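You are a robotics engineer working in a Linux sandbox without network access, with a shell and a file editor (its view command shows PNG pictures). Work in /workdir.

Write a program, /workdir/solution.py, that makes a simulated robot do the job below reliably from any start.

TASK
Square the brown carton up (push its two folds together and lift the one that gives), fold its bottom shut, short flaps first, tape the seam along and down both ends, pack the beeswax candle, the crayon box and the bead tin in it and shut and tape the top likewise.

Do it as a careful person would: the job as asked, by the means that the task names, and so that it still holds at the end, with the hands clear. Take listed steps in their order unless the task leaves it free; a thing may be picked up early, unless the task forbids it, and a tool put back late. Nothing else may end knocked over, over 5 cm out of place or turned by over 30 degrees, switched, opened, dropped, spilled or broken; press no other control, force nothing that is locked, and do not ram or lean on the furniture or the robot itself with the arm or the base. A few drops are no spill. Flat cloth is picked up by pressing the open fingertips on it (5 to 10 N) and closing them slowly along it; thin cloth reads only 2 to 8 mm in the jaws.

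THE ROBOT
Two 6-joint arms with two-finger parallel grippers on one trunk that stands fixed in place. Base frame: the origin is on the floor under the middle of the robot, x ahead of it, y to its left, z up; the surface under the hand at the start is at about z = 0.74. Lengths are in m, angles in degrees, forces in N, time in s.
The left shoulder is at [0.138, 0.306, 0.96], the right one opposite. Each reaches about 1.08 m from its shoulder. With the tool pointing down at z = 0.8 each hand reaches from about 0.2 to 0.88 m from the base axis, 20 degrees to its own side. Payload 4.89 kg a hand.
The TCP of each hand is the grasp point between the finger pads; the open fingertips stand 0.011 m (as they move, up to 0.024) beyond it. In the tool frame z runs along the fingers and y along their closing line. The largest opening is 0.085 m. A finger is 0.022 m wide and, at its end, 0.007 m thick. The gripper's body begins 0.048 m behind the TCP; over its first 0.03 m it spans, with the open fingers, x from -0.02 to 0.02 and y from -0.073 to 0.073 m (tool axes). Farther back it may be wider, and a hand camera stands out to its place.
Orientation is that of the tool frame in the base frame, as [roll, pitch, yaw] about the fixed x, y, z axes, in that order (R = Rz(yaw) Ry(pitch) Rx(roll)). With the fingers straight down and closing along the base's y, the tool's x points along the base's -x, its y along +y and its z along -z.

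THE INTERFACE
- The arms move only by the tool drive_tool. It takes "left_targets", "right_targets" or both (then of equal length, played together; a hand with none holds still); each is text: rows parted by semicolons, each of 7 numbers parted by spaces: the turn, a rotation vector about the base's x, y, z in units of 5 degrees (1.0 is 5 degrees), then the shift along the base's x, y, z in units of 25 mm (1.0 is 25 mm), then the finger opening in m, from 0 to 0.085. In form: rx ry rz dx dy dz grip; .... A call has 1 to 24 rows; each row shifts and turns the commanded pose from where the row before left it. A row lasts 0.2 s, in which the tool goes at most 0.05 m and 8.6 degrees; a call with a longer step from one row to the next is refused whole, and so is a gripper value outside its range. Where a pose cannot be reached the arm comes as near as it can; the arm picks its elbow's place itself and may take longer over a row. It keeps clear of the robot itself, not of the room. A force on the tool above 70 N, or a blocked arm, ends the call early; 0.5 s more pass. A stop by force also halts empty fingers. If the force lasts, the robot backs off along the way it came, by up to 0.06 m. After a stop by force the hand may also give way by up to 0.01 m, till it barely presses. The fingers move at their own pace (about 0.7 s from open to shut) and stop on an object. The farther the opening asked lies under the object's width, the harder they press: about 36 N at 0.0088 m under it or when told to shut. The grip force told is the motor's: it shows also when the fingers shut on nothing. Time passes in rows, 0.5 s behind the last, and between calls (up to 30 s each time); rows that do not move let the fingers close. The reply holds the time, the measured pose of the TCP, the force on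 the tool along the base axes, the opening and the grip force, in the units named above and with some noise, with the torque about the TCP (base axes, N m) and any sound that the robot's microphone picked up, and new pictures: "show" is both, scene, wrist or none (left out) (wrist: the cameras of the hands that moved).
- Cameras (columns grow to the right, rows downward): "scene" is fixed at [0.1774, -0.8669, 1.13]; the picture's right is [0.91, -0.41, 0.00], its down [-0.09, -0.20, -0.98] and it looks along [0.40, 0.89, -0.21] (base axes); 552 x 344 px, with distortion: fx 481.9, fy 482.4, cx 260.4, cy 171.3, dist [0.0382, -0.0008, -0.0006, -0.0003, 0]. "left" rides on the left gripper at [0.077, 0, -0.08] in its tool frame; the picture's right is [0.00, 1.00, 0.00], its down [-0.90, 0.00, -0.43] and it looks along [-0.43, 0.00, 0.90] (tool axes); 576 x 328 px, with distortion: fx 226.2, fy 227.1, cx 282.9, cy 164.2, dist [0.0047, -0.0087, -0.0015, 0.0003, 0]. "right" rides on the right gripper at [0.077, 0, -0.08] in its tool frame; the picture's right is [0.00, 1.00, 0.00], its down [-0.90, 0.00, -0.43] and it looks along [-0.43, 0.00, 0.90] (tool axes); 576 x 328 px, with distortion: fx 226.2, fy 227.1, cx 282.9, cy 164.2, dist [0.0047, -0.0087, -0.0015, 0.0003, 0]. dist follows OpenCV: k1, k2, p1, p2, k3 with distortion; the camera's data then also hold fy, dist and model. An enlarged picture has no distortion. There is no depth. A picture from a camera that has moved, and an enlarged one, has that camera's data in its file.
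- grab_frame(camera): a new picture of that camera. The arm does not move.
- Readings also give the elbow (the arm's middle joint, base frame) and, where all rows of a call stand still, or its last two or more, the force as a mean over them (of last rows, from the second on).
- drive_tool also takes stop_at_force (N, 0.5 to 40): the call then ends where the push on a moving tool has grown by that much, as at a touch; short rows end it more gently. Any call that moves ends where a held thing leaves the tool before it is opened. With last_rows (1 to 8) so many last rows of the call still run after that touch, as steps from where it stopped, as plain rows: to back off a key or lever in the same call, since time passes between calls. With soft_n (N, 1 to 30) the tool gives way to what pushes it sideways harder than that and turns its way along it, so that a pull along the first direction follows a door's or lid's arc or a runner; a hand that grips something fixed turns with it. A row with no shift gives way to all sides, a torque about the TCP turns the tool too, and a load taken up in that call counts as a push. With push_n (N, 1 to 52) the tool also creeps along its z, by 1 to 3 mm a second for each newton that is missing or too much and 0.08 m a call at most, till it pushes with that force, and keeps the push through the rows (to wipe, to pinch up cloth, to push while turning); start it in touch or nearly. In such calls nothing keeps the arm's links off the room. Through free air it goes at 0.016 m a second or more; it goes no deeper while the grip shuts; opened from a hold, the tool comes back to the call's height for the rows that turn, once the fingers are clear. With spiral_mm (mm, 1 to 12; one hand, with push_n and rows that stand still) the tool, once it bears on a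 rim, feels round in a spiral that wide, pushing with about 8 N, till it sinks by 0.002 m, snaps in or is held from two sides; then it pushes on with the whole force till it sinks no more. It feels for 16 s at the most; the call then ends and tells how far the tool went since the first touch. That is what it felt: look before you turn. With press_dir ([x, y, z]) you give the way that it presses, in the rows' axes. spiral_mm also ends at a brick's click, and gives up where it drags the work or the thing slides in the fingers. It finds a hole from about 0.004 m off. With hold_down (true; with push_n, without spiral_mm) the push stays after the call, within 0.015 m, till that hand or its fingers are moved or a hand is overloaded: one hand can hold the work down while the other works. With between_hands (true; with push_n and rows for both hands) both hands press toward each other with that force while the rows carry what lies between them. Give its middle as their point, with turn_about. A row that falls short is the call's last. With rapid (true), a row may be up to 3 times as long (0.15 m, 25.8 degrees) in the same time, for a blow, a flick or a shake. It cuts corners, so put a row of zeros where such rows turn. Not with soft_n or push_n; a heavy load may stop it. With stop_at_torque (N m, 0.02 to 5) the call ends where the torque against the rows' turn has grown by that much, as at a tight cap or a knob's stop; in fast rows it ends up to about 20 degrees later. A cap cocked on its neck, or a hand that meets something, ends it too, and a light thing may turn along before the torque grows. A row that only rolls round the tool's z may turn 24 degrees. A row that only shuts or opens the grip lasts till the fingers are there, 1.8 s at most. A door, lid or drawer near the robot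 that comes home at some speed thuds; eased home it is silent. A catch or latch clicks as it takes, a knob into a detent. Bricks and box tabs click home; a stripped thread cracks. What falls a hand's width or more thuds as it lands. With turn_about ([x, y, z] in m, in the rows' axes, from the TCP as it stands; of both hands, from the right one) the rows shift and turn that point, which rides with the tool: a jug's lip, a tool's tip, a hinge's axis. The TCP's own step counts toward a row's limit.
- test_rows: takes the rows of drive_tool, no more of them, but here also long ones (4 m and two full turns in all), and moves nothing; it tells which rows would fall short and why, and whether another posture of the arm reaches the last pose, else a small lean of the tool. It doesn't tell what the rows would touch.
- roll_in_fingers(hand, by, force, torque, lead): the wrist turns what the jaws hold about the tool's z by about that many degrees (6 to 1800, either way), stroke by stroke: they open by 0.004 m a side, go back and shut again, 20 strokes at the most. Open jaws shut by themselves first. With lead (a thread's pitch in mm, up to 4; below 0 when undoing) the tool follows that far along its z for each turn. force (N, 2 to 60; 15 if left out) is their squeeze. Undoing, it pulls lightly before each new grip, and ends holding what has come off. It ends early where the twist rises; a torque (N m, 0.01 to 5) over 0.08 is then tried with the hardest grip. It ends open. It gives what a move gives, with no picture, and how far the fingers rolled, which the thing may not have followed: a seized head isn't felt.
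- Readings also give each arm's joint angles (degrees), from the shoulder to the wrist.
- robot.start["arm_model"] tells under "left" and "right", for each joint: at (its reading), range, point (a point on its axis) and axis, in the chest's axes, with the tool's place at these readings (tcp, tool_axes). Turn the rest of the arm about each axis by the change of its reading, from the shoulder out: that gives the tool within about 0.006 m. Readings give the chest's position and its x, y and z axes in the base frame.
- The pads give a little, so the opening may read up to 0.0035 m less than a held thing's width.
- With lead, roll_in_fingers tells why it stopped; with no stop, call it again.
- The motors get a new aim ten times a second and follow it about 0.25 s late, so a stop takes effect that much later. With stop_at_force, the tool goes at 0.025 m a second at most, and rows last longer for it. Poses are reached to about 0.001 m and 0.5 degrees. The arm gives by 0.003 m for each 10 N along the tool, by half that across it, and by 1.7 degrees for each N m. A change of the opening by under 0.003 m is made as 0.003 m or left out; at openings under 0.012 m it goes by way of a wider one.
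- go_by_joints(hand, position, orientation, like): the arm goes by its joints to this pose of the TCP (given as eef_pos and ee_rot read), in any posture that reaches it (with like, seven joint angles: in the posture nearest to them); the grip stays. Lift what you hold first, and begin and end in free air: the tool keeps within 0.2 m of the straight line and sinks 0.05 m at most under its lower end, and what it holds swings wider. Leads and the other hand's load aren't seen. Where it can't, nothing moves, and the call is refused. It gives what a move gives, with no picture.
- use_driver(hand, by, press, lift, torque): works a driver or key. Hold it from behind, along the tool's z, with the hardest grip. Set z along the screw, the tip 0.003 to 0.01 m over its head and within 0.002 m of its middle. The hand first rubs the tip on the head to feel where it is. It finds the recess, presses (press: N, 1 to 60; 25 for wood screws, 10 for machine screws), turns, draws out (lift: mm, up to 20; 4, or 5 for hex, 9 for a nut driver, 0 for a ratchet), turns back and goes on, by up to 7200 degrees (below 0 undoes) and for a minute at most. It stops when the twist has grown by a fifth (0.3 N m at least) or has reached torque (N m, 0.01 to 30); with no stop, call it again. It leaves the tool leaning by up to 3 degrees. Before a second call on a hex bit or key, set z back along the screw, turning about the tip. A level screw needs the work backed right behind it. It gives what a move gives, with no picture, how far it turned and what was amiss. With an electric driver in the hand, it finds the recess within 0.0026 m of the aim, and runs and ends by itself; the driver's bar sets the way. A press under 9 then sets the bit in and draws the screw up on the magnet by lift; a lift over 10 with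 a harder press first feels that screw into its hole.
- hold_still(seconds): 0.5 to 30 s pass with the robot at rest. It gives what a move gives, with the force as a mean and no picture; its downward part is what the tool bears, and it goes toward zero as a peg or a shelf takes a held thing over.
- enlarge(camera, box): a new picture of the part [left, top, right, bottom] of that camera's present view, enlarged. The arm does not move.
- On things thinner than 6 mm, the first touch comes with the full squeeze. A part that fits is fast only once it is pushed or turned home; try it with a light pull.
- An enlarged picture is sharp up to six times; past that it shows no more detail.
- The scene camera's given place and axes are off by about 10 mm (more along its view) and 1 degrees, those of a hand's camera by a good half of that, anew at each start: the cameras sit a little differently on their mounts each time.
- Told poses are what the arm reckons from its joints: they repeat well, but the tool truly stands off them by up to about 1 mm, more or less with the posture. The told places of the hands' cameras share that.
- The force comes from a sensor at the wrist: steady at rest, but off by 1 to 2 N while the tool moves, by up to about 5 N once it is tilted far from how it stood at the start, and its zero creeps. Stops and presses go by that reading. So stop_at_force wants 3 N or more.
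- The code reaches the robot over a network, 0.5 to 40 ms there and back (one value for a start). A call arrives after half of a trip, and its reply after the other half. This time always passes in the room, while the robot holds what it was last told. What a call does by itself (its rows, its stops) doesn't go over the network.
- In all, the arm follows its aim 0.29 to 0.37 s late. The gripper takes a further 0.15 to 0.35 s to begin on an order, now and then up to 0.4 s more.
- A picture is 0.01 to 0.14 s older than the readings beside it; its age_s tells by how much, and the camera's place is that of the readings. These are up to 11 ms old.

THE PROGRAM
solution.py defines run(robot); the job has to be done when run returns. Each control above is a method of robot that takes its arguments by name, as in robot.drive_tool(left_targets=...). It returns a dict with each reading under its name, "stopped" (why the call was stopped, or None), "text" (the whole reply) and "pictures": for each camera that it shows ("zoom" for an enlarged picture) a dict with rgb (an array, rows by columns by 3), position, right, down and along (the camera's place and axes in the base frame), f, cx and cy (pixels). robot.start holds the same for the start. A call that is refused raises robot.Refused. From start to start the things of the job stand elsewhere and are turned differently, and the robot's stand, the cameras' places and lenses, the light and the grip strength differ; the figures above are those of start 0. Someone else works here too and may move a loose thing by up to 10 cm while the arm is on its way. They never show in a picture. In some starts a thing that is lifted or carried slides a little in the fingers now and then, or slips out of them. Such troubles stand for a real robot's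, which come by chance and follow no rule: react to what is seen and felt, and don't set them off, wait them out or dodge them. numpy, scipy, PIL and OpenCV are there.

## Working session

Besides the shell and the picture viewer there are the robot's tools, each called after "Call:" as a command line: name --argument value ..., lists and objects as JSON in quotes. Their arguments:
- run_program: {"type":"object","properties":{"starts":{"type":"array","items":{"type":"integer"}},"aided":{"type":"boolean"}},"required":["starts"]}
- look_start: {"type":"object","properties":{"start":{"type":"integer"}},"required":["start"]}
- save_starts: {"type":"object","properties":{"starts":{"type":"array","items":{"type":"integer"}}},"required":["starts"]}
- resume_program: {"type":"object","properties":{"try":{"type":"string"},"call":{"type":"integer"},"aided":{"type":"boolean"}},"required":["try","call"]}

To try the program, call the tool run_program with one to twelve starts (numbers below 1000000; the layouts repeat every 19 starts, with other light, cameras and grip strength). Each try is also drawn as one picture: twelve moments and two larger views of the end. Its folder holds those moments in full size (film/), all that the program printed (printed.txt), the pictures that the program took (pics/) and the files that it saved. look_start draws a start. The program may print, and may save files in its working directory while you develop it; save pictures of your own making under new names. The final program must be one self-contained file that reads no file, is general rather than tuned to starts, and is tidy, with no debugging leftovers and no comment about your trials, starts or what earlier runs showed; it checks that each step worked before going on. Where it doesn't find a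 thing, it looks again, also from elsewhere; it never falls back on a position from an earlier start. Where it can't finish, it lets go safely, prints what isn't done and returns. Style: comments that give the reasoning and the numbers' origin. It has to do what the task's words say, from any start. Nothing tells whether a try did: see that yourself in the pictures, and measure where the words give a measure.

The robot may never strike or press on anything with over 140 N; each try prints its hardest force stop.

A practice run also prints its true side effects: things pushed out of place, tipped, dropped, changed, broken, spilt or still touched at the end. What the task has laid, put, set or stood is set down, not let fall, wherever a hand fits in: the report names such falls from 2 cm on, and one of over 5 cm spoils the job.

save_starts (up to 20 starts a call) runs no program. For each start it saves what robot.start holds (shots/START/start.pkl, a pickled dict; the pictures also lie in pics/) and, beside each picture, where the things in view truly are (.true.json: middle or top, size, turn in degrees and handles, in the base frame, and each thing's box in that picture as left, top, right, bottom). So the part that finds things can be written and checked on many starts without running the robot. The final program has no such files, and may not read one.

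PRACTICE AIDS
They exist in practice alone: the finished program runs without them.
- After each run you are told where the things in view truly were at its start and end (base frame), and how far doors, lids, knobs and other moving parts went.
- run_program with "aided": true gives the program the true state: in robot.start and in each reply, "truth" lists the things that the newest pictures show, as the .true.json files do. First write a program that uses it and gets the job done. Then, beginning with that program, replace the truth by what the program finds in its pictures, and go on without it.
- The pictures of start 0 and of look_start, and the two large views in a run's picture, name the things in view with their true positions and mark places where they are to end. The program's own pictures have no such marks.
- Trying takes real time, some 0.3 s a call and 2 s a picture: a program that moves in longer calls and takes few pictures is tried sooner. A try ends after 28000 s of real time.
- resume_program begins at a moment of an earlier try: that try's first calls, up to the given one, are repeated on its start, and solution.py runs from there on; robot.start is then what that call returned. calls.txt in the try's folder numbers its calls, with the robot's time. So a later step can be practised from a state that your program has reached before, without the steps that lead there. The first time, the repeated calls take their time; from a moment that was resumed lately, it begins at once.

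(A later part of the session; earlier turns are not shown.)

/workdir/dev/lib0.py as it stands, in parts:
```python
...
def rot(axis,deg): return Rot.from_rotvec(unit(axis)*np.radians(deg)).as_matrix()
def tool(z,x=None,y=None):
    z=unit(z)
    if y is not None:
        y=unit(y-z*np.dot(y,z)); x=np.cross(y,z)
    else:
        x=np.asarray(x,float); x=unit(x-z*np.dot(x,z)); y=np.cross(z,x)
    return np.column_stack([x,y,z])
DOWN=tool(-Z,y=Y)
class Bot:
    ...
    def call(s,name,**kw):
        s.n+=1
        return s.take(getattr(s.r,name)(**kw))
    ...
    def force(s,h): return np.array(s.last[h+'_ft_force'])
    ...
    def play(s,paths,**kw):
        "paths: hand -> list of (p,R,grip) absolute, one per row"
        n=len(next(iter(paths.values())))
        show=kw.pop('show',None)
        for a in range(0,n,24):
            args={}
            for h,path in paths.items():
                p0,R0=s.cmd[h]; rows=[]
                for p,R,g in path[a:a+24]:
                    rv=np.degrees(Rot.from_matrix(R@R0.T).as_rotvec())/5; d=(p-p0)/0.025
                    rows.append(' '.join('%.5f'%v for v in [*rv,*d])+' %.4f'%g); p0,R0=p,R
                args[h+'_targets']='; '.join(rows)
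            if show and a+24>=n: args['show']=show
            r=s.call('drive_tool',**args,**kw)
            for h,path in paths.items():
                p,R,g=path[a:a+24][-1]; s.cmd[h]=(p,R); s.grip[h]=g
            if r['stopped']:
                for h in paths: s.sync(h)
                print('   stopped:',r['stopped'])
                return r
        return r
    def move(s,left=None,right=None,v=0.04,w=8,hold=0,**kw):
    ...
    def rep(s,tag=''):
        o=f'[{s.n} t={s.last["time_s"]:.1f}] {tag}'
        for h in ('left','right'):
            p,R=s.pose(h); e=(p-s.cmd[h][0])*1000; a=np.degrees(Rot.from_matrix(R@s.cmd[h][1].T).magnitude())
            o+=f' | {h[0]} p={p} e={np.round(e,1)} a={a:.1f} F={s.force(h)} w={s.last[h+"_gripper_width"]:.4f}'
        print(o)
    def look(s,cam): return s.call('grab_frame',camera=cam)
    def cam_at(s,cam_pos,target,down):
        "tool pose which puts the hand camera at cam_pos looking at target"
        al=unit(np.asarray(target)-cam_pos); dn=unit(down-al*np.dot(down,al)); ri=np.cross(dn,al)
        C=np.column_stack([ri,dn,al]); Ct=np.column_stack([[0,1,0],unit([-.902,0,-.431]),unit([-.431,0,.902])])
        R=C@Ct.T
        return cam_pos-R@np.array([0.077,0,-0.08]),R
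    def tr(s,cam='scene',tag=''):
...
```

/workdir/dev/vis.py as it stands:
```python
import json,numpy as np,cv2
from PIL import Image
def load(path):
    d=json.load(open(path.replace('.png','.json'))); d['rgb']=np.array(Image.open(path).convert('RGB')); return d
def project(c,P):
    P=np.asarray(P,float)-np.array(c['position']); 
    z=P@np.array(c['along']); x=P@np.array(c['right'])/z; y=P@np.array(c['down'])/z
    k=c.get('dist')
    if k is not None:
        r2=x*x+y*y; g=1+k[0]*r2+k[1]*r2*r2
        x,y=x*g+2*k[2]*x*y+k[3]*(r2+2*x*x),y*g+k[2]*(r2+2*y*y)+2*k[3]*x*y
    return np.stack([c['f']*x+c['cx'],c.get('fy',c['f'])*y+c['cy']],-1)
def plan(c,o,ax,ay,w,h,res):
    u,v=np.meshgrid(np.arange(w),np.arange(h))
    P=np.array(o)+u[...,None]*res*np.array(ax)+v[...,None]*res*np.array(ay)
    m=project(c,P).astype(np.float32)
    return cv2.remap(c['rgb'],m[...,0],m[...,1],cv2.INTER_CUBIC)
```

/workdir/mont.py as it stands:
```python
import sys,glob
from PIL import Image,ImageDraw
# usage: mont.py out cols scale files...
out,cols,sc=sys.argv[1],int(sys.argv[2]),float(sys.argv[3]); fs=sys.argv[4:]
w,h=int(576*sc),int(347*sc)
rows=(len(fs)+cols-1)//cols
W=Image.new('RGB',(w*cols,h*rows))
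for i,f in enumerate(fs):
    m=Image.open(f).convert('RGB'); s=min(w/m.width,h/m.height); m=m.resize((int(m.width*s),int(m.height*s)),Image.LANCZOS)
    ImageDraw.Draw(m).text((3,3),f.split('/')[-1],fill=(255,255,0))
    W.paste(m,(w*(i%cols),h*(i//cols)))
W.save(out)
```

Call:
run_program --starts '[14]' --aided true

```text
start 14: the program ran to its end; ended at 15 s after 12 calls; force stops 0; side effects: none; picture: runs/005_start14/film.png
truly, at the start (base frame, m): brown carton middle [0.712, 0.116, 0.742], turned -90.0 degrees; beeswax candle middle [0.802, 0.424, 0.765], turned 101.0 degrees; brown carton inside top [0.667, 0.115, 0.818], turned -90.0 degrees; crayon box middle [0.716, 0.407, 0.763], turned 101.0 degrees; bead tin middle [0.63, 0.39, 0.763], turned 101.0 degrees; brown carton back bottom flap middle [0.624, -0.035, 0.751], turned to 0.0 degrees (shut 90.0, open 0.0); brown carton right bottom flap middle [0.628, -0.07, 0.744], turned to -0.0 degrees (shut 90.0, open 0.0); brown carton back wall middle [0.713, -0.034, 0.751], turned to 178.0 degrees (shut 90.0, open 0.0); brown carton front bottom flap middle [0.623, 0.115, 0.742], turned to 0.0 degrees (shut 90.0, open 0.0); brown carton left bottom flap middle [0.627, 0.15, 0.748], turned to 0.0 degrees (shut 90.0, open 0.0); red project board middle [0.716, 0.407, 0.744], turned 101.0 degrees; brown carton left wall middle [0.712, 0.151, 0.748], turned to 2.0 degrees (shut 90.0, open 0.0); brown carton back top flap middle [0.802, -0.034, 0.751], turned to 0.0 degrees (shut 90.0, open 0.0); blue tape gun middle [0.669, -0.248, 0.769], turned -11.0 degrees; brown carton front top flap middle [0.801, 0.116, 0.742], turned to 0.0 degrees (shut 90.0, open 0.0); brown carton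 left top flap middle [0.797, 0.151, 0.748], turned to 0.0 degrees (shut 90.0, open 0.0)
truly, at the end (base frame, m): brown carton middle [0.712, 0.116, 0.742], turned -90.0 degrees; beeswax candle middle [0.802, 0.424, 0.765], turned 101.0 degrees; brown carton inside top [0.667, 0.115, 0.818], turned -90.0 degrees; crayon box middle [0.716, 0.407, 0.763], turned 101.0 degrees; bead tin middle [0.63, 0.39, 0.763], turned 101.0 degrees; brown carton back bottom flap middle [0.624, -0.035, 0.751], turned to 0.0 degrees (shut 90.0, open 0.0); brown carton front bottom flap middle [0.623, 0.115, 0.742], turned to 0.0 degrees (shut 90.0, open 0.0); brown carton left bottom flap middle [0.627, 0.15, 0.748], turned to 0.0 degrees (shut 90.0, open 0.0); brown carton right bottom flap middle [0.628, -0.07, 0.744], turned to -0.0 degrees (shut 90.0, open 0.0); red project board middle [0.716, 0.407, 0.744], turned 101.0 degrees; brown carton back wall middle [0.713, -0.034, 0.751], turned to 178.0 degrees (shut 90.0, open 0.0); brown carton left wall middle [0.712, 0.151, 0.748], turned to 2.0 degrees (shut 90.0, open 0.0); brown carton back top flap middle [0.802, -0.034, 0.751], turned to 0.0 degrees (shut 90.0, open 0.0); brown carton front top flap middle [0.801, 0.116, 0.742], turned to 0.0 degrees (shut 90.0, open 0.0); brown carton left top flap middle [0.797, 0.151, 0.748], turned to 0.0 degrees (shut 90.0, open 0.0); blue tape gun middle [0.669, -0.248, 0.769], turned -11.0 degrees
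truly, parts that move: brown carton back bottom flap turns from 90 (shut) to 0 (open) degrees: 0 at the start, 0 to 0 on the way, 0 at the end; brown carton right bottom flap turns from 90 (shut) to 0 (open) degrees: -0 at the start, -0 to -0 on the way, -0 at the end; brown carton back wall turns from 90 (shut) to 0 (open) degrees: 178 at the start, 178 to 178 on the way, 178 at the end; brown carton front bottom flap turns from 90 (shut) to 0 (open) degrees: 0 at the start, 0 to 0 on the way, 0 at the end; brown carton left bottom flap turns from 90 (shut) to 0 (open) degrees: 0 at the start, 0 to 0 on the way, 0 at the end; brown carton left wall turns from 90 (shut) to 0 (open) degrees: 2 at the start, 2 to 2 on the way, 2 at the end; brown carton back top flap turns from 90 (shut) to 0 (open) degrees: 0 at the start, 0 to 0 on the way, 0 at the end; brown carton front top flap turns from 90 (shut) to 0 (open) degrees: 0 at the start, 0 to 0 on the way, 0 at the end
[0.5369 0.226  0.7951] [[-0.6593 -0.      0.7519]
 [-0.      1.      0.    ]
 [-0.7519 -0.     -0.6593]]
[1 t=3.2]  | l p=[0.5366 0.2259 0.7948] e=[-0.3 -0.1 -0.3] a=0.2 F=[-0.7 -0.4  0.5] w=0.0851 | r p=[ 0.5601 -0.0232  1.0196] e=[-0.1 -0.1  0.1] a=0.0 F=[-0.1 -0.6  0.1] w=0.0851
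[ 0.5369 -0.144   0.7951] [[-0.6593 -0.      0.7519]
 [-0.      1.      0.    ]
 [-0.7519 -0.     -0.6593]]
[5 t=8.6]  | l p=[0.5366 0.426  0.9953] e=[-0.3  0.   0.2] a=0.1 F=[-0.7  0.   0.2] w=0.0851 | r p=[ 0.537  -0.1446  0.7947] e=[ 0.1 -0.6 -0.4] a=0.2 F=[ 0.  -1.2 -0.2] w=0.0851
[0.5369 0.041  0.7951] [[-0.6593 -0.      0.7519]
 [-0.      1.      0.    ]
 [-0.7519  0.     -0.6593]]
[9 t=12.9]  | l p=[0.5367 0.426  0.9953] e=[-0.2  0.   0.2] a=0.1 F=[-0.4 -0.4  0.1] w=0.0851 | r p=[0.5371 0.0404 0.7949] e=[ 0.2 -0.6 -0.2] a=0.3 F=[-0.1 -1.1 -0.5] w=0.0851
```

```bash
cd /workdir; D=$(ls -d runs/* | tail -1); python3 mont.py m.png 2 1.3 $(ls $D/pics/*.png | grep -v 000_)
```

```text
(no output)
```

View /workdir/m.png

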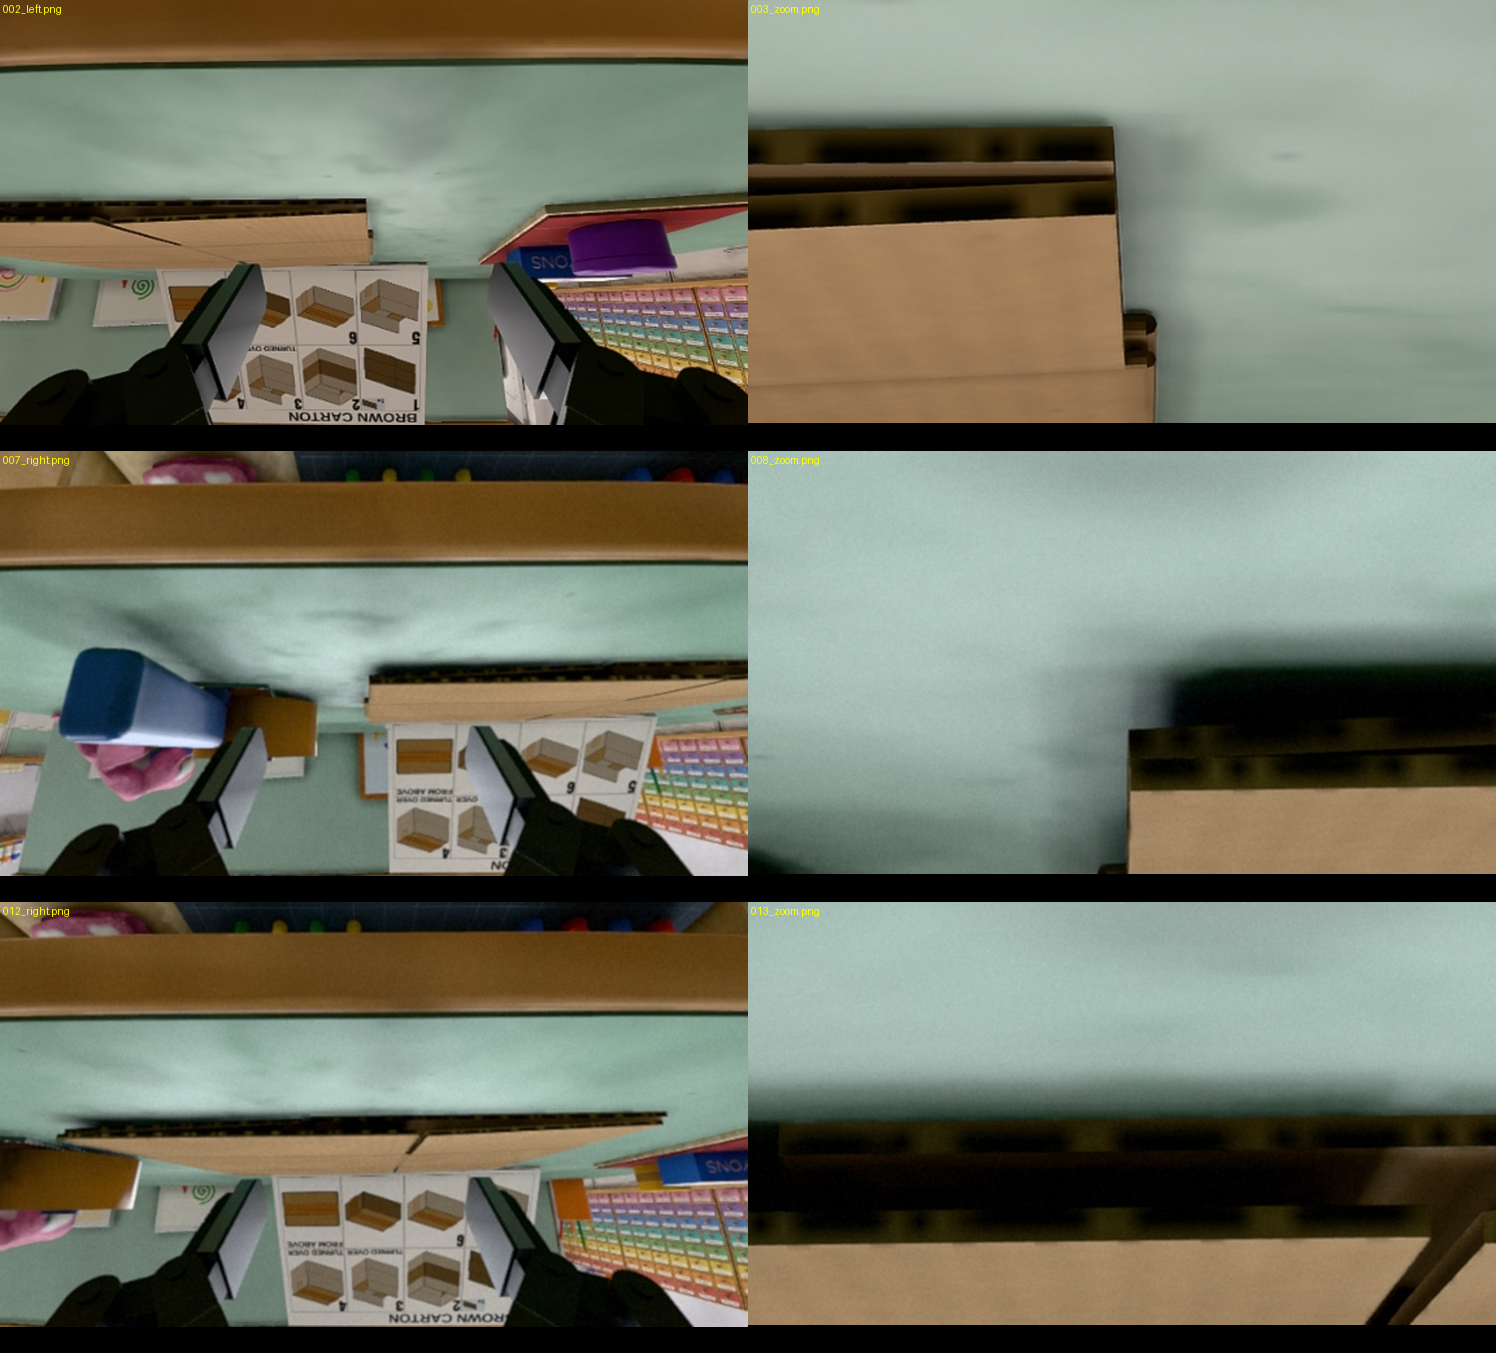

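```bash
cd /workdir; python3 - <<'E'
s=open('dev/lib0.py').read()
s=s.replace("print('   stopped:',r['stopped'])","print('   stopped:',r['stopped'][:90])")
s=s.replace("""o+=f' | {h[0]} p={p} e={np.round(e,1)} a={a:.1f} F={s.force(h)} w={s.last[h+"_gripper_width"]:.4f}'""",
"""f=lambda a,n=1:','.join('%.*f'%(n,x) for x in a)
            o+=f' |{h[0]} p={f(p,4)} e={f(e)} a={a:.1f} F={f(s.force(h))} w={s.last[h+"_gripper_width"]*1000:.1f}'""")
open('dev/lib0.py','w').write(s)
E
cat > dev/e2.py <<'E'
def run(robot):
    b=Bot(robot)
    c=b.truth['brown carton']; o=np.array(c['centre']); o[2]=0.7625
    u=rot(Z,c['yaw'])@X; v=np.cross(Z,u)
    RL=tool(-Z,x=-u); RR=tool(-Z,x=u)
    pl=o-u*0.135; pr=o+u*0.285
    b.move(left=[(pl+0.2*Z,RL,0.05),(pl,RL)],right=[(pr+0.2*Z,RR,0.05),(pr,RR)]); b.rep()
    b.move(left=(pl+u*0.021,RL),right=(pr-u*0.021,RR),v=0.004); b.rep(); b.tr()
    p0=b.cmd['left'][0]
    for k in (0.004,0.008,0.012,0.02,0.03,0.04,0.055):
        b.move(left=(p0+k*Z+u*k*k/0.44,RL),v=0.004); b.rep(str(k)); b.tr()
        if b.truth['brown carton left wall']['now']>4: break
    else: return
    for a in (20,30,45,60,75,90):
        t=np.radians(a)
        b.move(left=(p0-0.22*((np.cos(t)-1)*u-(np.sin(t))*Z)-0.008*u,RL),v=0.006); b.rep(str(a)); b.tr()
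E
cat dev/lib0.py dev/e2.py > solution.py
```

```text
(no output)
```

Call:
run_program --starts '[14]' --aided true

```text
start 14: the program ran to its end; ended at 24 s after 19 calls; force stops 0; side effects: parcel is still touched; parcel left is still touched; parcel back is still touched; picture: runs/006_start14/film.png
truly, at the start (base frame, m): brown carton middle [0.712, 0.116, 0.742], turned -90.0 degrees; beeswax candle middle [0.802, 0.424, 0.765], turned 101.0 degrees; brown carton inside top [0.667, 0.115, 0.818], turned -90.0 degrees; crayon box middle [0.716, 0.407, 0.763], turned 101.0 degrees; bead tin middle [0.63, 0.39, 0.763], turned 101.0 degrees; brown carton back bottom flap middle [0.624, -0.035, 0.751], turned to 0.0 degrees (shut 90.0, open 0.0); brown carton right bottom flap middle [0.628, -0.07, 0.744], turned to -0.0 degrees (shut 90.0, open 0.0); brown carton back wall middle [0.713, -0.034, 0.751], turned to 178.0 degrees (shut 90.0, open 0.0); brown carton front bottom flap middle [0.623, 0.115, 0.742], turned to 0.0 degrees (shut 90.0, open 0.0); brown carton left bottom flap middle [0.627, 0.15, 0.748], turned to 0.0 degrees (shut 90.0, open 0.0); red project board middle [0.716, 0.407, 0.744], turned 101.0 degrees; brown carton left wall middle [0.712, 0.151, 0.748], turned to 2.0 degrees (shut 90.0, open 0.0); brown carton back top flap middle [0.802, -0.034, 0.751], turned to 0.0 degrees (shut 90.0, open 0.0); blue tape gun middle [0.669, -0.248, 0.769], turned -11.0 degrees; brown carton front top flap middle [0.801, 0.116, 0.742], turned to 0.0 degrees (shut 90.0, open 0.0); brown carton left top flap middle [0.797, 0.151, 0.748], turned to 0.0 degrees (shut 90.0, open 0.0)
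truly, at the end (base frame, m): brown carton middle [0.714, 0.07, 0.861], turned 89.0 degrees; beeswax candle middle [0.802, 0.424, 0.765], turned 101.0 degrees; crayon box middle [0.716, 0.407, 0.763], turned 101.0 degrees; bead tin middle [0.63, 0.39, 0.763], turned 101.0 degrees; brown carton left wall middle [0.712, -0.051, 0.963], turned to 113.0 degrees (shut 90.0, open 0.0); blue tape gun middle [0.669, -0.248, 0.769], turned -11.0 degrees; brown carton back wall middle [0.712, -0.084, 0.859], turned to 67.0 degrees (shut 90.0, open 0.0); brown carton left bottom flap middle [0.627, -0.05, 0.962], turned to 0.0 degrees (shut 90.0, open 0.0); brown carton left top flap middle [0.797, -0.052, 0.963], turned to 0.0 degrees (shut 90.0, open 0.0); brown carton back top flap middle [0.801, -0.085, 0.859], turned to 0.0 degrees (shut 90.0, open 0.0); brown carton back bottom flap middle [0.623, -0.083, 0.859], turned to 0.0 degrees (shut 90.0, open 0.0); brown carton front bottom flap middle [0.625, 0.071, 0.861], turned to 0.0 degrees (shut 90.0, open 0.0); brown carton front top flap middle [0.803, 0.068, 0.861], turned to 0.0 degrees (shut 90.0, open 0.0); brown carton right wall middle [0.714, 0.036, 0.757], turned to 113.0 degrees (shut 90.0, open 0.0); brown carton right top flap middle [0.799, 0.035, 0.757], turned to 0.1 degrees (shut 90.0, open 0.0); brown carton right bottom flap middle [0.629, 0.038, 0.757], turned to 0.1 degrees (shut 90.0, open 0.0)
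truly, parts that move: brown carton back bottom flap turns from 90 (shut) to 0 (open) degrees: 0 at the start, 0 to 0 on the way, 0 at the end; brown carton right bottom flap turns from 90 (shut) to 0 (open) degrees: -0 at the start, -0 to 0.1 on the way, 0.1 at the end; brown carton back wall turns from 90 (shut) to 0 (open) degrees: 178 at the start, 66.8 to 178 on the way, 67 at the end; brown carton front bottom flap turns from 90 (shut) to 0 (open) degrees: 0 at the start, 0 to 0 on the way, 0 at the end; brown carton left bottom flap turns from 90 (shut) to 0 (open) degrees: 0 at the start, 0 to 0 on the way, 0 at the end; brown carton left wall turns from 90 (shut) to 0 (open) degrees: 2 at the start, 2 to 113.2 on the way, 113 at the end; brown carton back top flap turns from 90 (shut) to 0 (open) degrees: 0 at the start, 0 to 0 on the way, 0 at the end; brown carton front top flap turns from 90 (shut) to 0 (open) degrees: 0 at the start, 0 to 0 on the way, 0 at the end
=178 front B=0 front T=0 left B=0 left T=0 left wall=2 right B=-0 c=[0.712, 0.116, 0.742] yaw=-90.0 tilt=0
[4 t=7.0] 0.004 |l p=0.7121,0.2365,0.7661 e=0.1,6.5,-0.4 a=1.2 F=0.6,17.3,-0.9 w=50.4 |r p=0.7128,-0.1550,0.7618 e=0.8,-7.0,-0.7 a=0.7 F=-0.1,-17.4,1.8 w=50.4
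 back B=0 back T=0 back wall=178 front B=0 front T=0 left B=0 left T=0 left wall=2 right B=-0 c=[0.712, 0.116, 0.744] yaw=-90.0 tilt=1
[6 t=8.0] 0.008 |l p=0.7120,0.2361,0.7713 e=0.0,6.2,0.8 a=1.2 F=0.2,16.4,-1.1 w=50.4 |r p=0.7128,-0.1550,0.7618 e=0.8,-7.0,-0.7 a=0.7 F=0.0,-17.2,1.7 w=50.4
 back B=0 back T=0 back wall=176 front B=0 front T=0 left B=0 left T=0 left wall=4 right B=-0 c=[0.712, 0.116, 0.746] yaw=-90.0 tilt=2
[8 t=11.1] 20 |l p=0.7120,0.2282,0.8385 e=0.0,3.5,0.8 a=0.8 F=0.2,7.5,0.5 w=50.4 |r p=0.7134,-0.1520,0.7616 e=1.4,-4.0,-0.9 a=0.4 F=0.0,-9.6,0.9 w=50.4
 back B=0 back T=0 back wall=159 front B=0 front T=0 left B=0 left T=0 left wall=21 right B=0 right wall=21 c=[0.712, 0.114, 0.781] yaw=-90.0 tilt=20
[10 t=13.2] 30 |l p=0.7118,0.2121,0.8741 e=-0.2,3.6,1.6 a=0.7 F=0.0,6.0,1.3 w=50.4 |r p=0.7134,-0.1516,0.7616 e=1.4,-3.6,-0.9 a=0.3 F=0.3,-8.6,1.0 w=50.4
 back B=0 back T=0 back wall=148 front B=0 left B=0 left T=0 left wall=32 right B=0 right T=-0 right wall=32 c=[0.713, 0.107, 0.797] yaw=-90.0 tilt=30
[12 t=15.9] 45 |l p=0.7119,0.1764,0.9212 e=-0.1,2.8,3.1 a=0.6 F=0.3,6.0,2.9 w=50.4 |r p=0.7133,-0.1518,0.7616 e=1.3,-3.8,-0.9 a=0.3 F=0.0,-8.8,1.1 w=50.4
 back B=0 back T=0 back wall=132 front B=0 front T=0 left B=0 left T=0 left wall=48 right B=0 right wall=48 c=[0.712, 0.09, 0.821] yaw=-90.0 tilt=46
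[14 t=18.5] 60 |l p=0.7116,0.1299,0.9565 e=-0.4,1.9,3.5 a=0.5 F=0.4,4.8,4.4 w=50.4 |r p=0.7132,-0.1512,0.7616 e=1.2,-3.2,-0.9 a=0.4 F=0.8,-7.3,0.9 w=50.4
 back B=0 back T=0 back wall=116 front B=0 front T=0 left B=0 left T=0 left wall=64 right B=0 c=[0.712, 0.067, 0.839] yaw=-90.0 tilt=61
[16 t=21.2] 75 |l p=0.7123,0.0802,0.9789 e=0.3,5.3,3.9 a=1.0 F=0.6,12.5,5.4 w=50.8 |r p=0.7141,-0.1546,0.7646 e=2.1,-6.6,2.1 a=2.9 F=0.2,-18.5,5.7 w=50.4
 back B=0 back T=0 back wall=102 front B=0 front T=0 left B=0 left T=0 left wall=78 right B=0 right T=0 c=[0.713, 0.048, 0.851] yaw=-89.0 tilt=78
[18 t=23.9] 90 |l p=0.7127,0.0336,0.9829 e=0.7,15.6,0.4 a=2.4 F=-2.3,42.1,1.5 w=50.4 |r p=0.7140,-0.1553,0.7629 e=2.0,-7.3,0.4 a=3.4 F=-3.1,-9.0,0.1 w=50.4
 back B=0 back T=0 back wall=67 front B=0 front T=0 left B=0 left T=0 left wall=113 right T=0 right wall=113 c=[0.714, 0.069, 0.861] yaw=89.0 tilt=113
```

```bash
cd /workdir; D=$(ls -d runs/* | tail -1); cat $D/printed.txt
```

```text
[1 t=4.0]  |l p=0.7114,0.2516,0.7631 e=-0.6,0.6,0.6 a=0.2 F=-0.3,-0.2,0.6 w=50.4 |r p=0.7131,-0.1698,0.7621 e=1.1,-0.8,-0.4 a=0.2 F=-0.1,-1.0,0.3 w=50.4
[2 t=5.9]  |l p=0.7120,0.2364,0.7629 e=0.0,6.4,0.4 a=1.2 F=0.7,16.8,0.0 w=50.4 |r p=0.7128,-0.1550,0.7618 e=0.8,-7.0,-0.7 a=0.7 F=-0.1,-17.1,2.1 w=50.4
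 back B=0 back T=0 back wall=178 front B=0 front T=0 left B=0 left T=0 left wall=2 right B=-0 c=[0.712, 0.116, 0.742] yaw=-90.0 tilt=0
[4 t=7.0] 0.004 |l p=0.7121,0.2365,0.7661 e=0.1,6.5,-0.4 a=1.2 F=0.6,17.3,-0.9 w=50.4 |r p=0.7128,-0.1550,0.7618 e=0.8,-7.0,-0.7 a=0.7 F=-0.1,-17.4,1.8 w=50.4
 back B=0 back T=0 back wall=178 front B=0 front T=0 left B=0 left T=0 left wall=2 right B=-0 c=[0.712, 0.116, 0.744] yaw=-90.0 tilt=1
[6 t=8.0] 0.008 |l p=0.7120,0.2361,0.7713 e=0.0,6.2,0.8 a=1.2 F=0.2,16.4,-1.1 w=50.4 |r p=0.7128,-0.1550,0.7618 e=0.8,-7.0,-0.7 a=0.7 F=0.0,-17.2,1.7 w=50.4
 back B=0 back T=0 back wall=176 front B=0 front T=0 left B=0 left T=0 left wall=4 right B=-0 c=[0.712, 0.116, 0.746] yaw=-90.0 tilt=2
[8 t=11.1] 20 |l p=0.7120,0.2282,0.8385 e=0.0,3.5,0.8 a=0.8 F=0.2,7.5,0.5 w=50.4 |r p=0.7134,-0.1520,0.7616 e=1.4,-4.0,-0.9 a=0.4 F=0.0,-9.6,0.9 w=50.4
 back B=0 back T=0 back wall=159 front B=0 front T=0 left B=0 left T=0 left wall=21 right B=0 right wall=21 c=[0.712, 0.114, 0.781] yaw=-90.0 tilt=20
[10 t=13.2] 30 |l p=0.7118,0.2121,0.8741 e=-0.2,3.6,1.6 a=0.7 F=0.0,6.0,1.3 w=50.4 |r p=0.7134,-0.1516,0.7616 e=1.4,-3.6,-0.9 a=0.3 F=0.3,-8.6,1.0 w=50.4
 back B=0 back T=0 back wall=148 front B=0 left B=0 left T=0 left wall=32 right B=0 right T=-0 right wall=32 c=[0.713, 0.107, 0.797] yaw=-90.0 tilt=30
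[12 t=15.9] 45 |l p=0.7119,0.1764,0.9212 e=-0.1,2.8,3.1 a=0.6 F=0.3,6.0,2.9 w=50.4 |r p=0.7133,-0.1518,0.7616 e=1.3,-3.8,-0.9 a=0.3 F=0.0,-8.8,1.1 w=50.4
 back B=0 back T=0 back wall=132 front B=0 front T=0 left B=0 left T=0 left wall=48 right B=0 right wall=48 c=[0.712, 0.09, 0.821] yaw=-90.0 tilt=46
[14 t=18.5] 60 |l p=0.7116,0.1299,0.9565 e=-0.4,1.9,3.5 a=0.5 F=0.4,4.8,4.4 w=50.4 |r p=0.7132,-0.1512,0.7616 e=1.2,-3.2,-0.9 a=0.4 F=0.8,-7.3,0.9 w=50.4
 back B=0 back T=0 back wall=116 front B=0 front T=0 left B=0 left T=0 left wall=64 right B=0 c=[0.712, 0.067, 0.839] yaw=-90.0 tilt=61
[16 t=21.2] 75 |l p=0.7123,0.0802,0.9789 e=0.3,5.3,3.9 a=1.0 F=0.6,12.5,5.4 w=50.8 |r p=0.7141,-0.1546,0.7646 e=2.1,-6.6,2.1 a=2.9 F=0.2,-18.5,5.7 w=50.4
 back B=0 back T=0 back wall=102 front B=0 front T=0 left B=0 left T=0 left wall=78 right B=0 right T=0 c=[0.713, 0.048, 0.851] yaw=-89.0 tilt=78
[18 t=23.9] 90 |l p=0.7127,0.0336,0.9829 e=0.7,15.6,0.4 a=2.4 F=-2.3,42.1,1.5 w=50.4 |r p=0.7140,-0.1553,0.7629 e=2.0,-7.3,0.4 a=3.4 F=-3.1,-9.0,0.1 w=50.4
 back B=0 back T=0 back wall=67 front B=0 front T=0 left B=0 left T=0 left wall=113 right T=0 right wall=113 c=[0.714, 0.069, 0.861] yaw=89.0 tilt=113
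```

View /workdir/runs/006_start14/film.png

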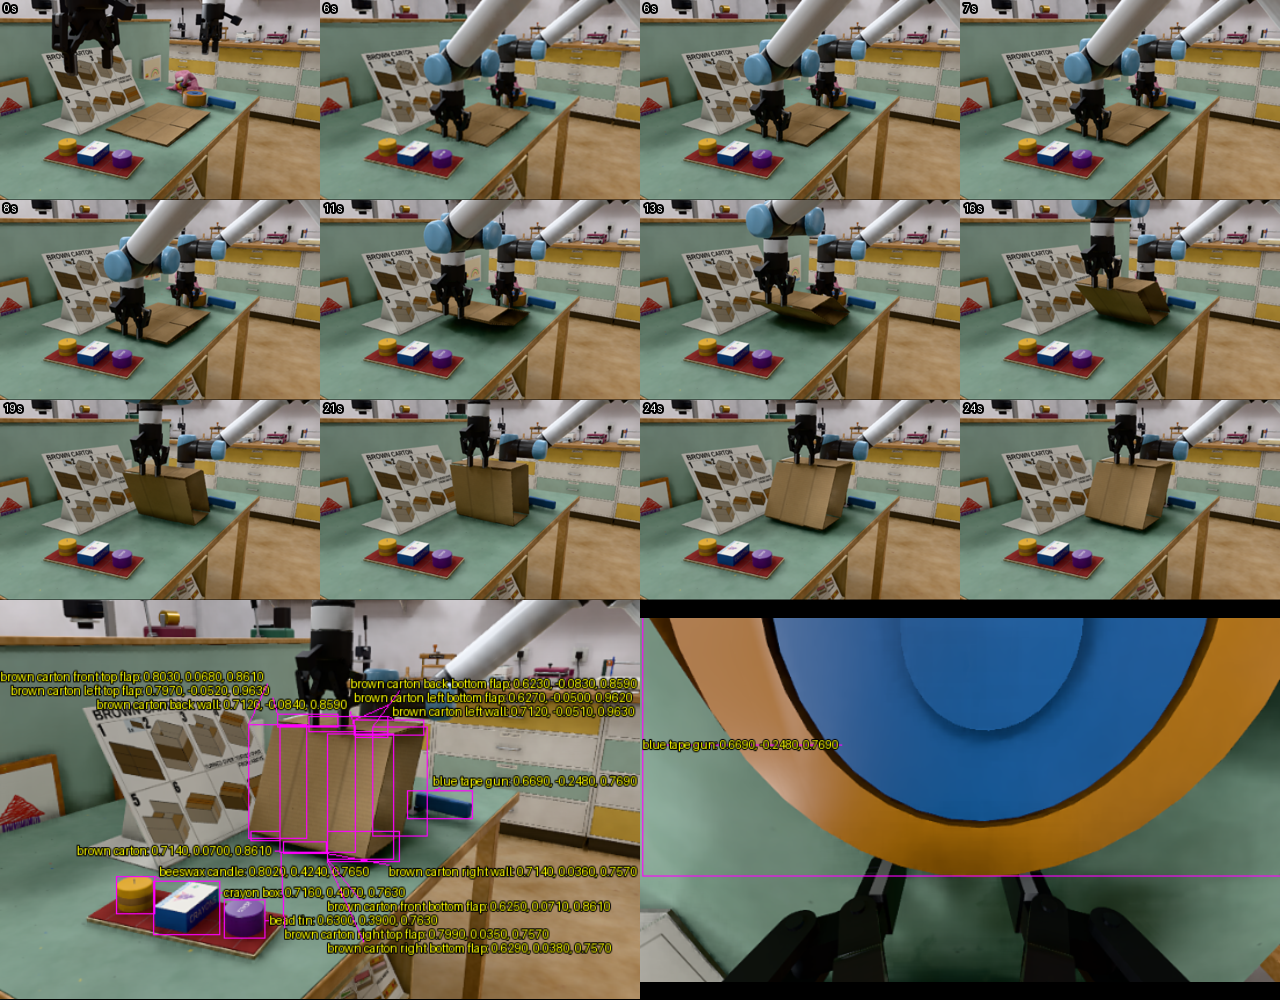

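```bash
cd /workdir; cat > dev/e4.py <<'E'
def run(robot):
    b=Bot(robot)
    pr=np.array([0.55,-0.1,0.98])
    p,R=b.cam_at(pr+[0,0.45,0.1],pr+[0,0,0.1],-Z)
    print(b.call('test_rows',left_targets='0 0 0 0 0 0 0.085')['text'][:300])
    R=tool(-Y,x=Z); p=pr+[0,0.38,0.2]
    b.move(left=(p,R),right=(pr,DOWN,0.085)); b.rep()
    for yaw,g in ((0,0.085),(90,0.085),(90,0.0),(90,0.03)):
        b.move(right=(pr,rot(Z,yaw)@DOWN,g),hold=5); b.rep()
        b.call('enlarge',camera='left',box=[130,10,436,184])
    print(b.last['text'])
E
cat dev/lib0.py dev/e4.py > solution.py
```

```text
(no output)
```

Call:
run_program --starts '[14]'

```text
start 14: the program ran to its end; ended at 15 s after 10 calls; force stops 0; side effects: none; picture: runs/007_start14/film.png
truly, at the start (base frame, m): brown carton middle [0.712, 0.116, 0.742], turned -90.0 degrees; beeswax candle middle [0.802, 0.424, 0.765], turned 101.0 degrees; brown carton inside top [0.667, 0.115, 0.818], turned -90.0 degrees; crayon box middle [0.716, 0.407, 0.763], turned 101.0 degrees; bead tin middle [0.63, 0.39, 0.763], turned 101.0 degrees; brown carton back bottom flap middle [0.624, -0.035, 0.751], turned to 0.0 degrees (shut 90.0, open 0.0); brown carton right bottom flap middle [0.628, -0.07, 0.744], turned to -0.0 degrees (shut 90.0, open 0.0); brown carton back wall middle [0.713, -0.034, 0.751], turned to 178.0 degrees (shut 90.0, open 0.0); brown carton front bottom flap middle [0.623, 0.115, 0.742], turned to 0.0 degrees (shut 90.0, open 0.0); brown carton left bottom flap middle [0.627, 0.15, 0.748], turned to 0.0 degrees (shut 90.0, open 0.0); red project board middle [0.716, 0.407, 0.744], turned 101.0 degrees; brown carton left wall middle [0.712, 0.151, 0.748], turned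 to 2.0 degrees (shut 90.0, open 0.0); brown carton back top flap middle [0.802, -0.034, 0.751], turned to 0.0 degrees (shut 90.0, open 0.0); blue tape gun middle [0.669, -0.248, 0.769], turned -11.0 degrees; brown carton front top flap middle [0.801, 0.116, 0.742], turned to 0.0 degrees (shut 90.0, open 0.0); brown carton left top flap middle [0.797, 0.151, 0.748], turned to 0.0 degrees (shut 90.0, open 0.0)
truly, at the end (base frame, m): brown carton middle [0.712, 0.116, 0.742], turned -90.0 degrees; beeswax candle middle [0.802, 0.424, 0.765], turned 101.0 degrees; brown carton inside top [0.667, 0.115, 0.818], turned -90.0 degrees; crayon box middle [0.716, 0.407, 0.763], turned 101.0 degrees; bead tin middle [0.63, 0.39, 0.763], turned 101.0 degrees; brown carton back bottom flap middle [0.624, -0.035, 0.751], turned to 0.0 degrees (shut 90.0, open 0.0); brown carton right bottom flap middle [0.628, -0.07, 0.744], turned to -0.0 degrees (shut 90.0, open 0.0); brown carton right wall middle [0.713, -0.07, 0.744], turned to 2.0 degrees (shut 90.0, open 0.0); brown carton back wall middle [0.713, -0.034, 0.751], turned to 178.0 degrees (shut 90.0, open 0.0); blue tape gun middle [0.669, -0.248, 0.769], turned -11.0 degrees; brown carton front bottom flap middle [0.623, 0.115, 0.742], turned to 0.0 degrees (shut 90.0, open 0.0); brown carton back top flap middle [0.802, -0.034, 0.751], turned to 0.0 degrees (shut 90.0, open 0.0); brown carton left bottom flap middle [0.627, 0.15, 0.748], turned to 0.0 degrees (shut 90.0, open 0.0); brown carton left wall middle [0.712, 0.151, 0.748], turned to 2.0 degrees (shut 90.0, open 0.0); brown carton front top flap middle [0.801, 0.116, 0.742], turned to 0.0 degrees (shut 90.0, open 0.0); brown carton left top flap middle [0.797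, 0.151, 0.748], turned to 0.0 degrees (shut 90.0, open 0.0)
truly, parts that move: brown carton back bottom flap turns from 90 (shut) to 0 (open) degrees: 0 at the start, 0 to 0 on the way, 0 at the end; brown carton right bottom flap turns from 90 (shut) to 0 (open) degrees: -0 at the start, -0 to -0 on the way, -0 at the end; brown carton back wall turns from 90 (shut) to 0 (open) degrees: 178 at the start, 178 to 178 on the way, 178 at the end; brown carton front bottom flap turns from 90 (shut) to 0 (open) degrees: 0 at the start, 0 to 0 on the way, 0 at the end; brown carton left bottom flap turns from 90 (shut) to 0 (open) degrees: 0 at the start, 0 to 0 on the way, 0 at the end; brown carton left wall turns from 90 (shut) to 0 (open) degrees: 2 at the start, 2 to 2 on the way, 2 at the end; brown carton back top flap turns from 90 (shut) to 0 (open) degrees: 0 at the start, 0 to 0 on the way, 0 at the end; brown carton front top flap turns from 90 (shut) to 0 (open) degrees: 0 at the start, 0 to 0 on the way, 0 at the end
every row is in reach
[2 t=3.9]  |l p=0.5509,0.2808,1.1797 e=0.9,0.8,-0.3 a=0.4 F=0.6,-0.1,-3.6 w=85.1 |r p=0.5510,-0.0999,0.9790 e=1.0,0.1,-1.0 a=0.1 F=0.0,-1.1,0.4 w=85.1
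[3 t=5.7]  |l p=0.5507,0.2806,1.1798 e=0.7,0.6,-0.2 a=0.2 F=0.4,-0.2,-3.3 w=85.1 |r p=0.5510,-0.1000,0.9790 e=1.0,0.0,-1.0 a=0.1 F=0.3,-0.4,0.7 w=85.1
[5 t=9.8]  |l p=0.5507,0.2806,1.1798 e=0.7,0.6,-0.2 a=0.2 F=0.6,0.0,-3.5 w=85.1 |r p=0.5511,-0.0998,0.9792 e=1.1,0.2,-0.8 a=0.1 F=0.5,0.1,-0.1 w=85.1
[7 t=12.7]  |l p=0.5507,0.2806,1.1798 e=0.7,0.6,-0.2 a=0.2 F=0.3,-0.3,-3.4 w=85.1 |r p=0.5511,-0.0998,0.9792 e=1.1,0.2,-0.8 a=0.1 F=0.1,-0.2,-0.2 w=0.0
[9 t=15.1]  |l p=0.5507,0.2806,1.1798 e=0.7,0.6,-0.2 a=0.2 F=0.3,-0.2,-3.5 w=85.1 |r p=0.5511,-0.0998,0.9792 e=1.1,0.2,-0.8 a=0.1 F=0.3,-0.3,0.0 w=30.1
time_s: 15.1
left_eef_pos: [0.5507, 0.2806, 1.1798]
left_ee_rot: [153.8, -89.8, -63.7]
left_ft_force: [0.3, -0.2, -3.5]
left_mean force: [0.4, -0.16, -3.47]
left_wrist_torque: [-0.46, -0.03, -0.03]
left_gripper_width: 0.0851
left_gripper_force: 0.1
left_joint angles: [-27.3, 13.8, 0.0, 89.8, 14.1, 27.3, 0.5]
left_elbow: [0.1532, 0.4599, 1.373]
right_eef_pos: [0.5511, -0.0998, 0.9792]
right_ee_rot: [-180.0, 0.1, -89.9]
right_ft_force: [0.3, -0.3, 0.0]
right_mean force: [0.25, -0.16, 0.06]
right_wrist_torque: [0.05, 0.04, 0.02]
right_gripper_width: 0.0301
right_gripper_force: 0.1
right_joint angles: [19.8, 14.7, 0.0, 97.7, 112.5, 89.9, -70.2]
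right_elbow: [0.1592, -0.3769, 1.3709]
right joints allow a turn about the tool's z of: [240.0, -100.0]
chest position: [0.0001, -0.0001, 0.9601]
chest axes: [[1.0, 0.0, 0.0], [0.0, 1.0, 0.0], [0.0, 0.0, 1.0]]
```

```bash
cd /workdir; D=$(ls -d runs/* | tail -1); head -12 $D/printed.txt; cat > /tmp/a.py <<E
import sys,glob; sys.path.insert(0,'dev')
from vis import *
ims=[]
for f in sorted(glob.glob('$D/pics/*zoom.png')):
    c=load(f); res=0.0006; w,h=440,560; x0,z0=-0.132,0.3
    im=plan(c,np.array([0.55+x0,-0.1,0.98+z0]),[1,0,0],[0,0,-1],w,h,res).copy()
    im=np.clip(255*(im/255.)**0.55,0,255).astype(np.uint8)
    for x in np.arange(-0.2,0.2,0.02):
        u=int(round((x-x0)/res)); cv2.line(im,(u,0),(u,h),(255,255,0),1); cv2.putText(im,'%d'%round(x*1000),(u+2,12),0,0.33,(255,0,0))
    for y in np.arange(-0.2,0.4,0.02):
        v=int(round((z0-y)/res)); cv2.line(im,(0,v),(w,v),(255,255,0),1); cv2.putText(im,'%d'%round(y*1000),(2,v-2),0,0.4,(255,0,0))
    ims.append(im)
Image.fromarray(np.hstack(ims)).save('m.png')
E
python3 /tmp/a.py
```

```text
every row is in reach
[2 t=3.9]  |l p=0.5509,0.2808,1.1797 e=0.9,0.8,-0.3 a=0.4 F=0.6,-0.1,-3.6 w=85.1 |r p=0.5510,-0.0999,0.9790 e=1.0,0.1,-1.0 a=0.1 F=0.0,-1.1,0.4 w=85.1
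[3 t=5.7]  |l p=0.5507,0.2806,1.1798 e=0.7,0.6,-0.2 a=0.2 F=0.4,-0.2,-3.3 w=85.1 |r p=0.5510,-0.1000,0.9790 e=1.0,0.0,-1.0 a=0.1 F=0.3,-0.4,0.7 w=85.1
[5 t=9.8]  |l p=0.5507,0.2806,1.1798 e=0.7,0.6,-0.2 a=0.2 F=0.6,0.0,-3.5 w=85.1 |r p=0.5511,-0.0998,0.9792 e=1.1,0.2,-0.8 a=0.1 F=0.5,0.1,-0.1 w=85.1
[7 t=12.7]  |l p=0.5507,0.2806,1.1798 e=0.7,0.6,-0.2 a=0.2 F=0.3,-0.3,-3.4 w=85.1 |r p=0.5511,-0.0998,0.9792 e=1.1,0.2,-0.8 a=0.1 F=0.1,-0.2,-0.2 w=0.0
[9 t=15.1]  |l p=0.5507,0.2806,1.1798 e=0.7,0.6,-0.2 a=0.2 F=0.3,-0.2,-3.5 w=85.1 |r p=0.5511,-0.0998,0.9792 e=1.1,0.2,-0.8 a=0.1 F=0.3,-0.3,0.0 w=30.1
time_s: 15.1
left_eef_pos: [0.5507, 0.2806, 1.1798]
left_ee_rot: [153.8, -89.8, -63.7]
left_ft_force: [0.3, -0.2, -3.5]
left_mean force: [0.4, -0.16, -3.47]
left_wrist_torque: [-0.46, -0.03, -0.03]
```

View /workdir/m.png

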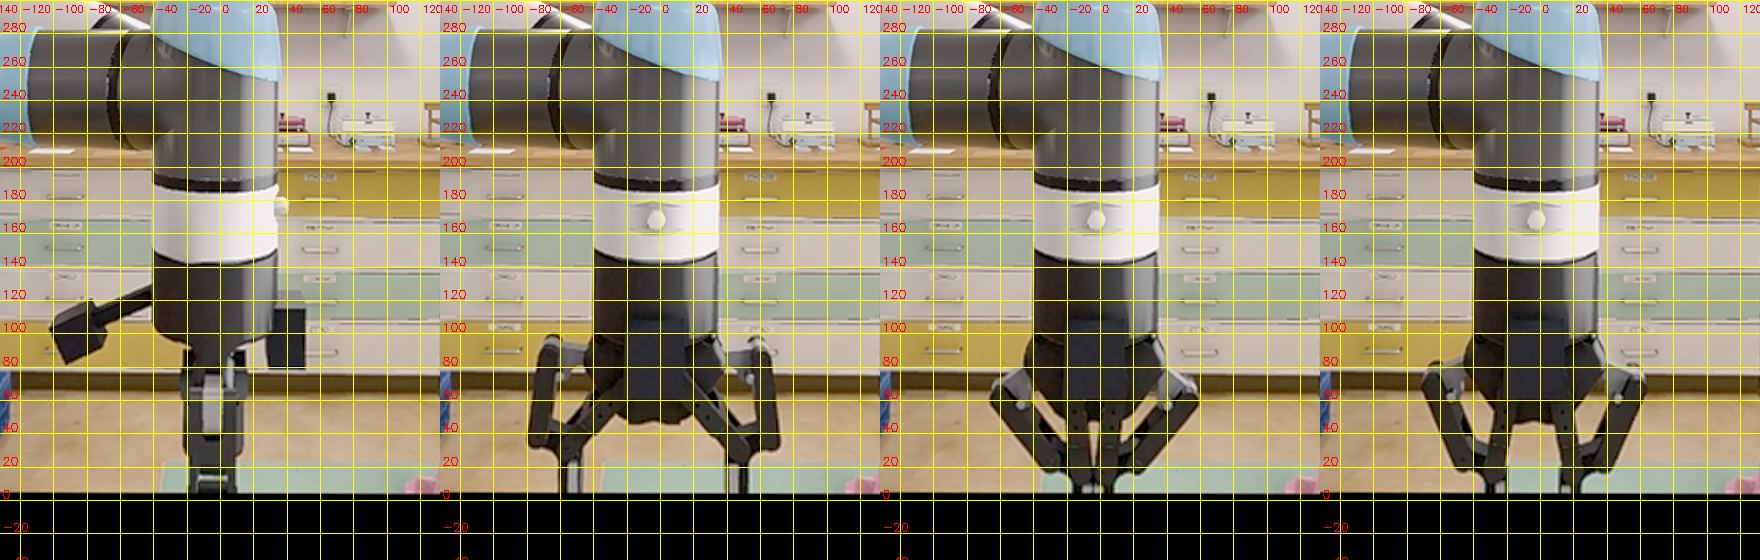

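```bash
cd /workdir; cat > dev/e2.py <<'E'
def run(robot):
    b=Bot(robot)
    c=b.truth['brown carton']; o=np.array(c['centre']); o[2]=0.7615
    u=rot(Z,c['yaw'])@X; v=np.cross(Z,u)
    RL=tool(-Z,x=-u); RR=tool(-Z,x=u)
    pl=o-u*0.135; pr=o+u*0.285
    b.move(left=[(pl+0.2*Z,RL,0.05),(pl,RL)],right=[(pr+0.2*Z,RR,0.05),(pr,RR)])
    b.move(left=(pl+u*0.021,RL),right=(pr-u*0.021,RR),v=0.004); b.rep()
    B=o+u*0.11
    def at(be,ga,sq):
        be,ga=np.radians([be,ga])
        return ((B+0.22*(-np.cos(be)*u+np.sin(be)*Z)-u*(0.0125-sq),RL),(B+0.15*(np.cos(ga)*u+np.sin(ga)*Z)+u*(0.012-sq),RR))
    def go(seq,tag):
        P=[at(*s) for s in seq]
        b.move(left=[p[0] for p in P],right=[p[1] for p in P],v=0.01,hold=3); 
        print(tag,seq[-1],'FL',b.last['left_mean force'],'FR',b.last['right_mean force'],end=''); 
        b.look('scene'); print(' ang',[v['now'] for k,v in b.truth.items() if 'wall' in k], b.truth['brown carton']['tilt'])
        for k in list(b.truth): 
            if 'wall' in k: del b.truth[k]
    go([(1,0,.0085),(2,0,.0085),(3,0,.0085),(4,0,.008),(6,0,.008),(10,0,.007)],'open')
    go([(15,0,.006),(20,0,.005)],'')
    go([(25,5,.004),(25,15,.003)],'')
    go([(30,30,.002)],'')
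    go([(25,25,.002)],'back')
    go([(35,35,.002),(45,45,.002)],'')
    go([(40,40,.002)],'back')
    go([(35,35,.002)],'back')
    go([(45,45,.002),(55,55,.002)],'')
    go([(63,63,.002)],'')
    for a in (58,53,48,43,38,33): go([(a,a,.002)],'back')
E
cat dev/lib0.py dev/e2.py > solution.py
```

```text
(no output)
```

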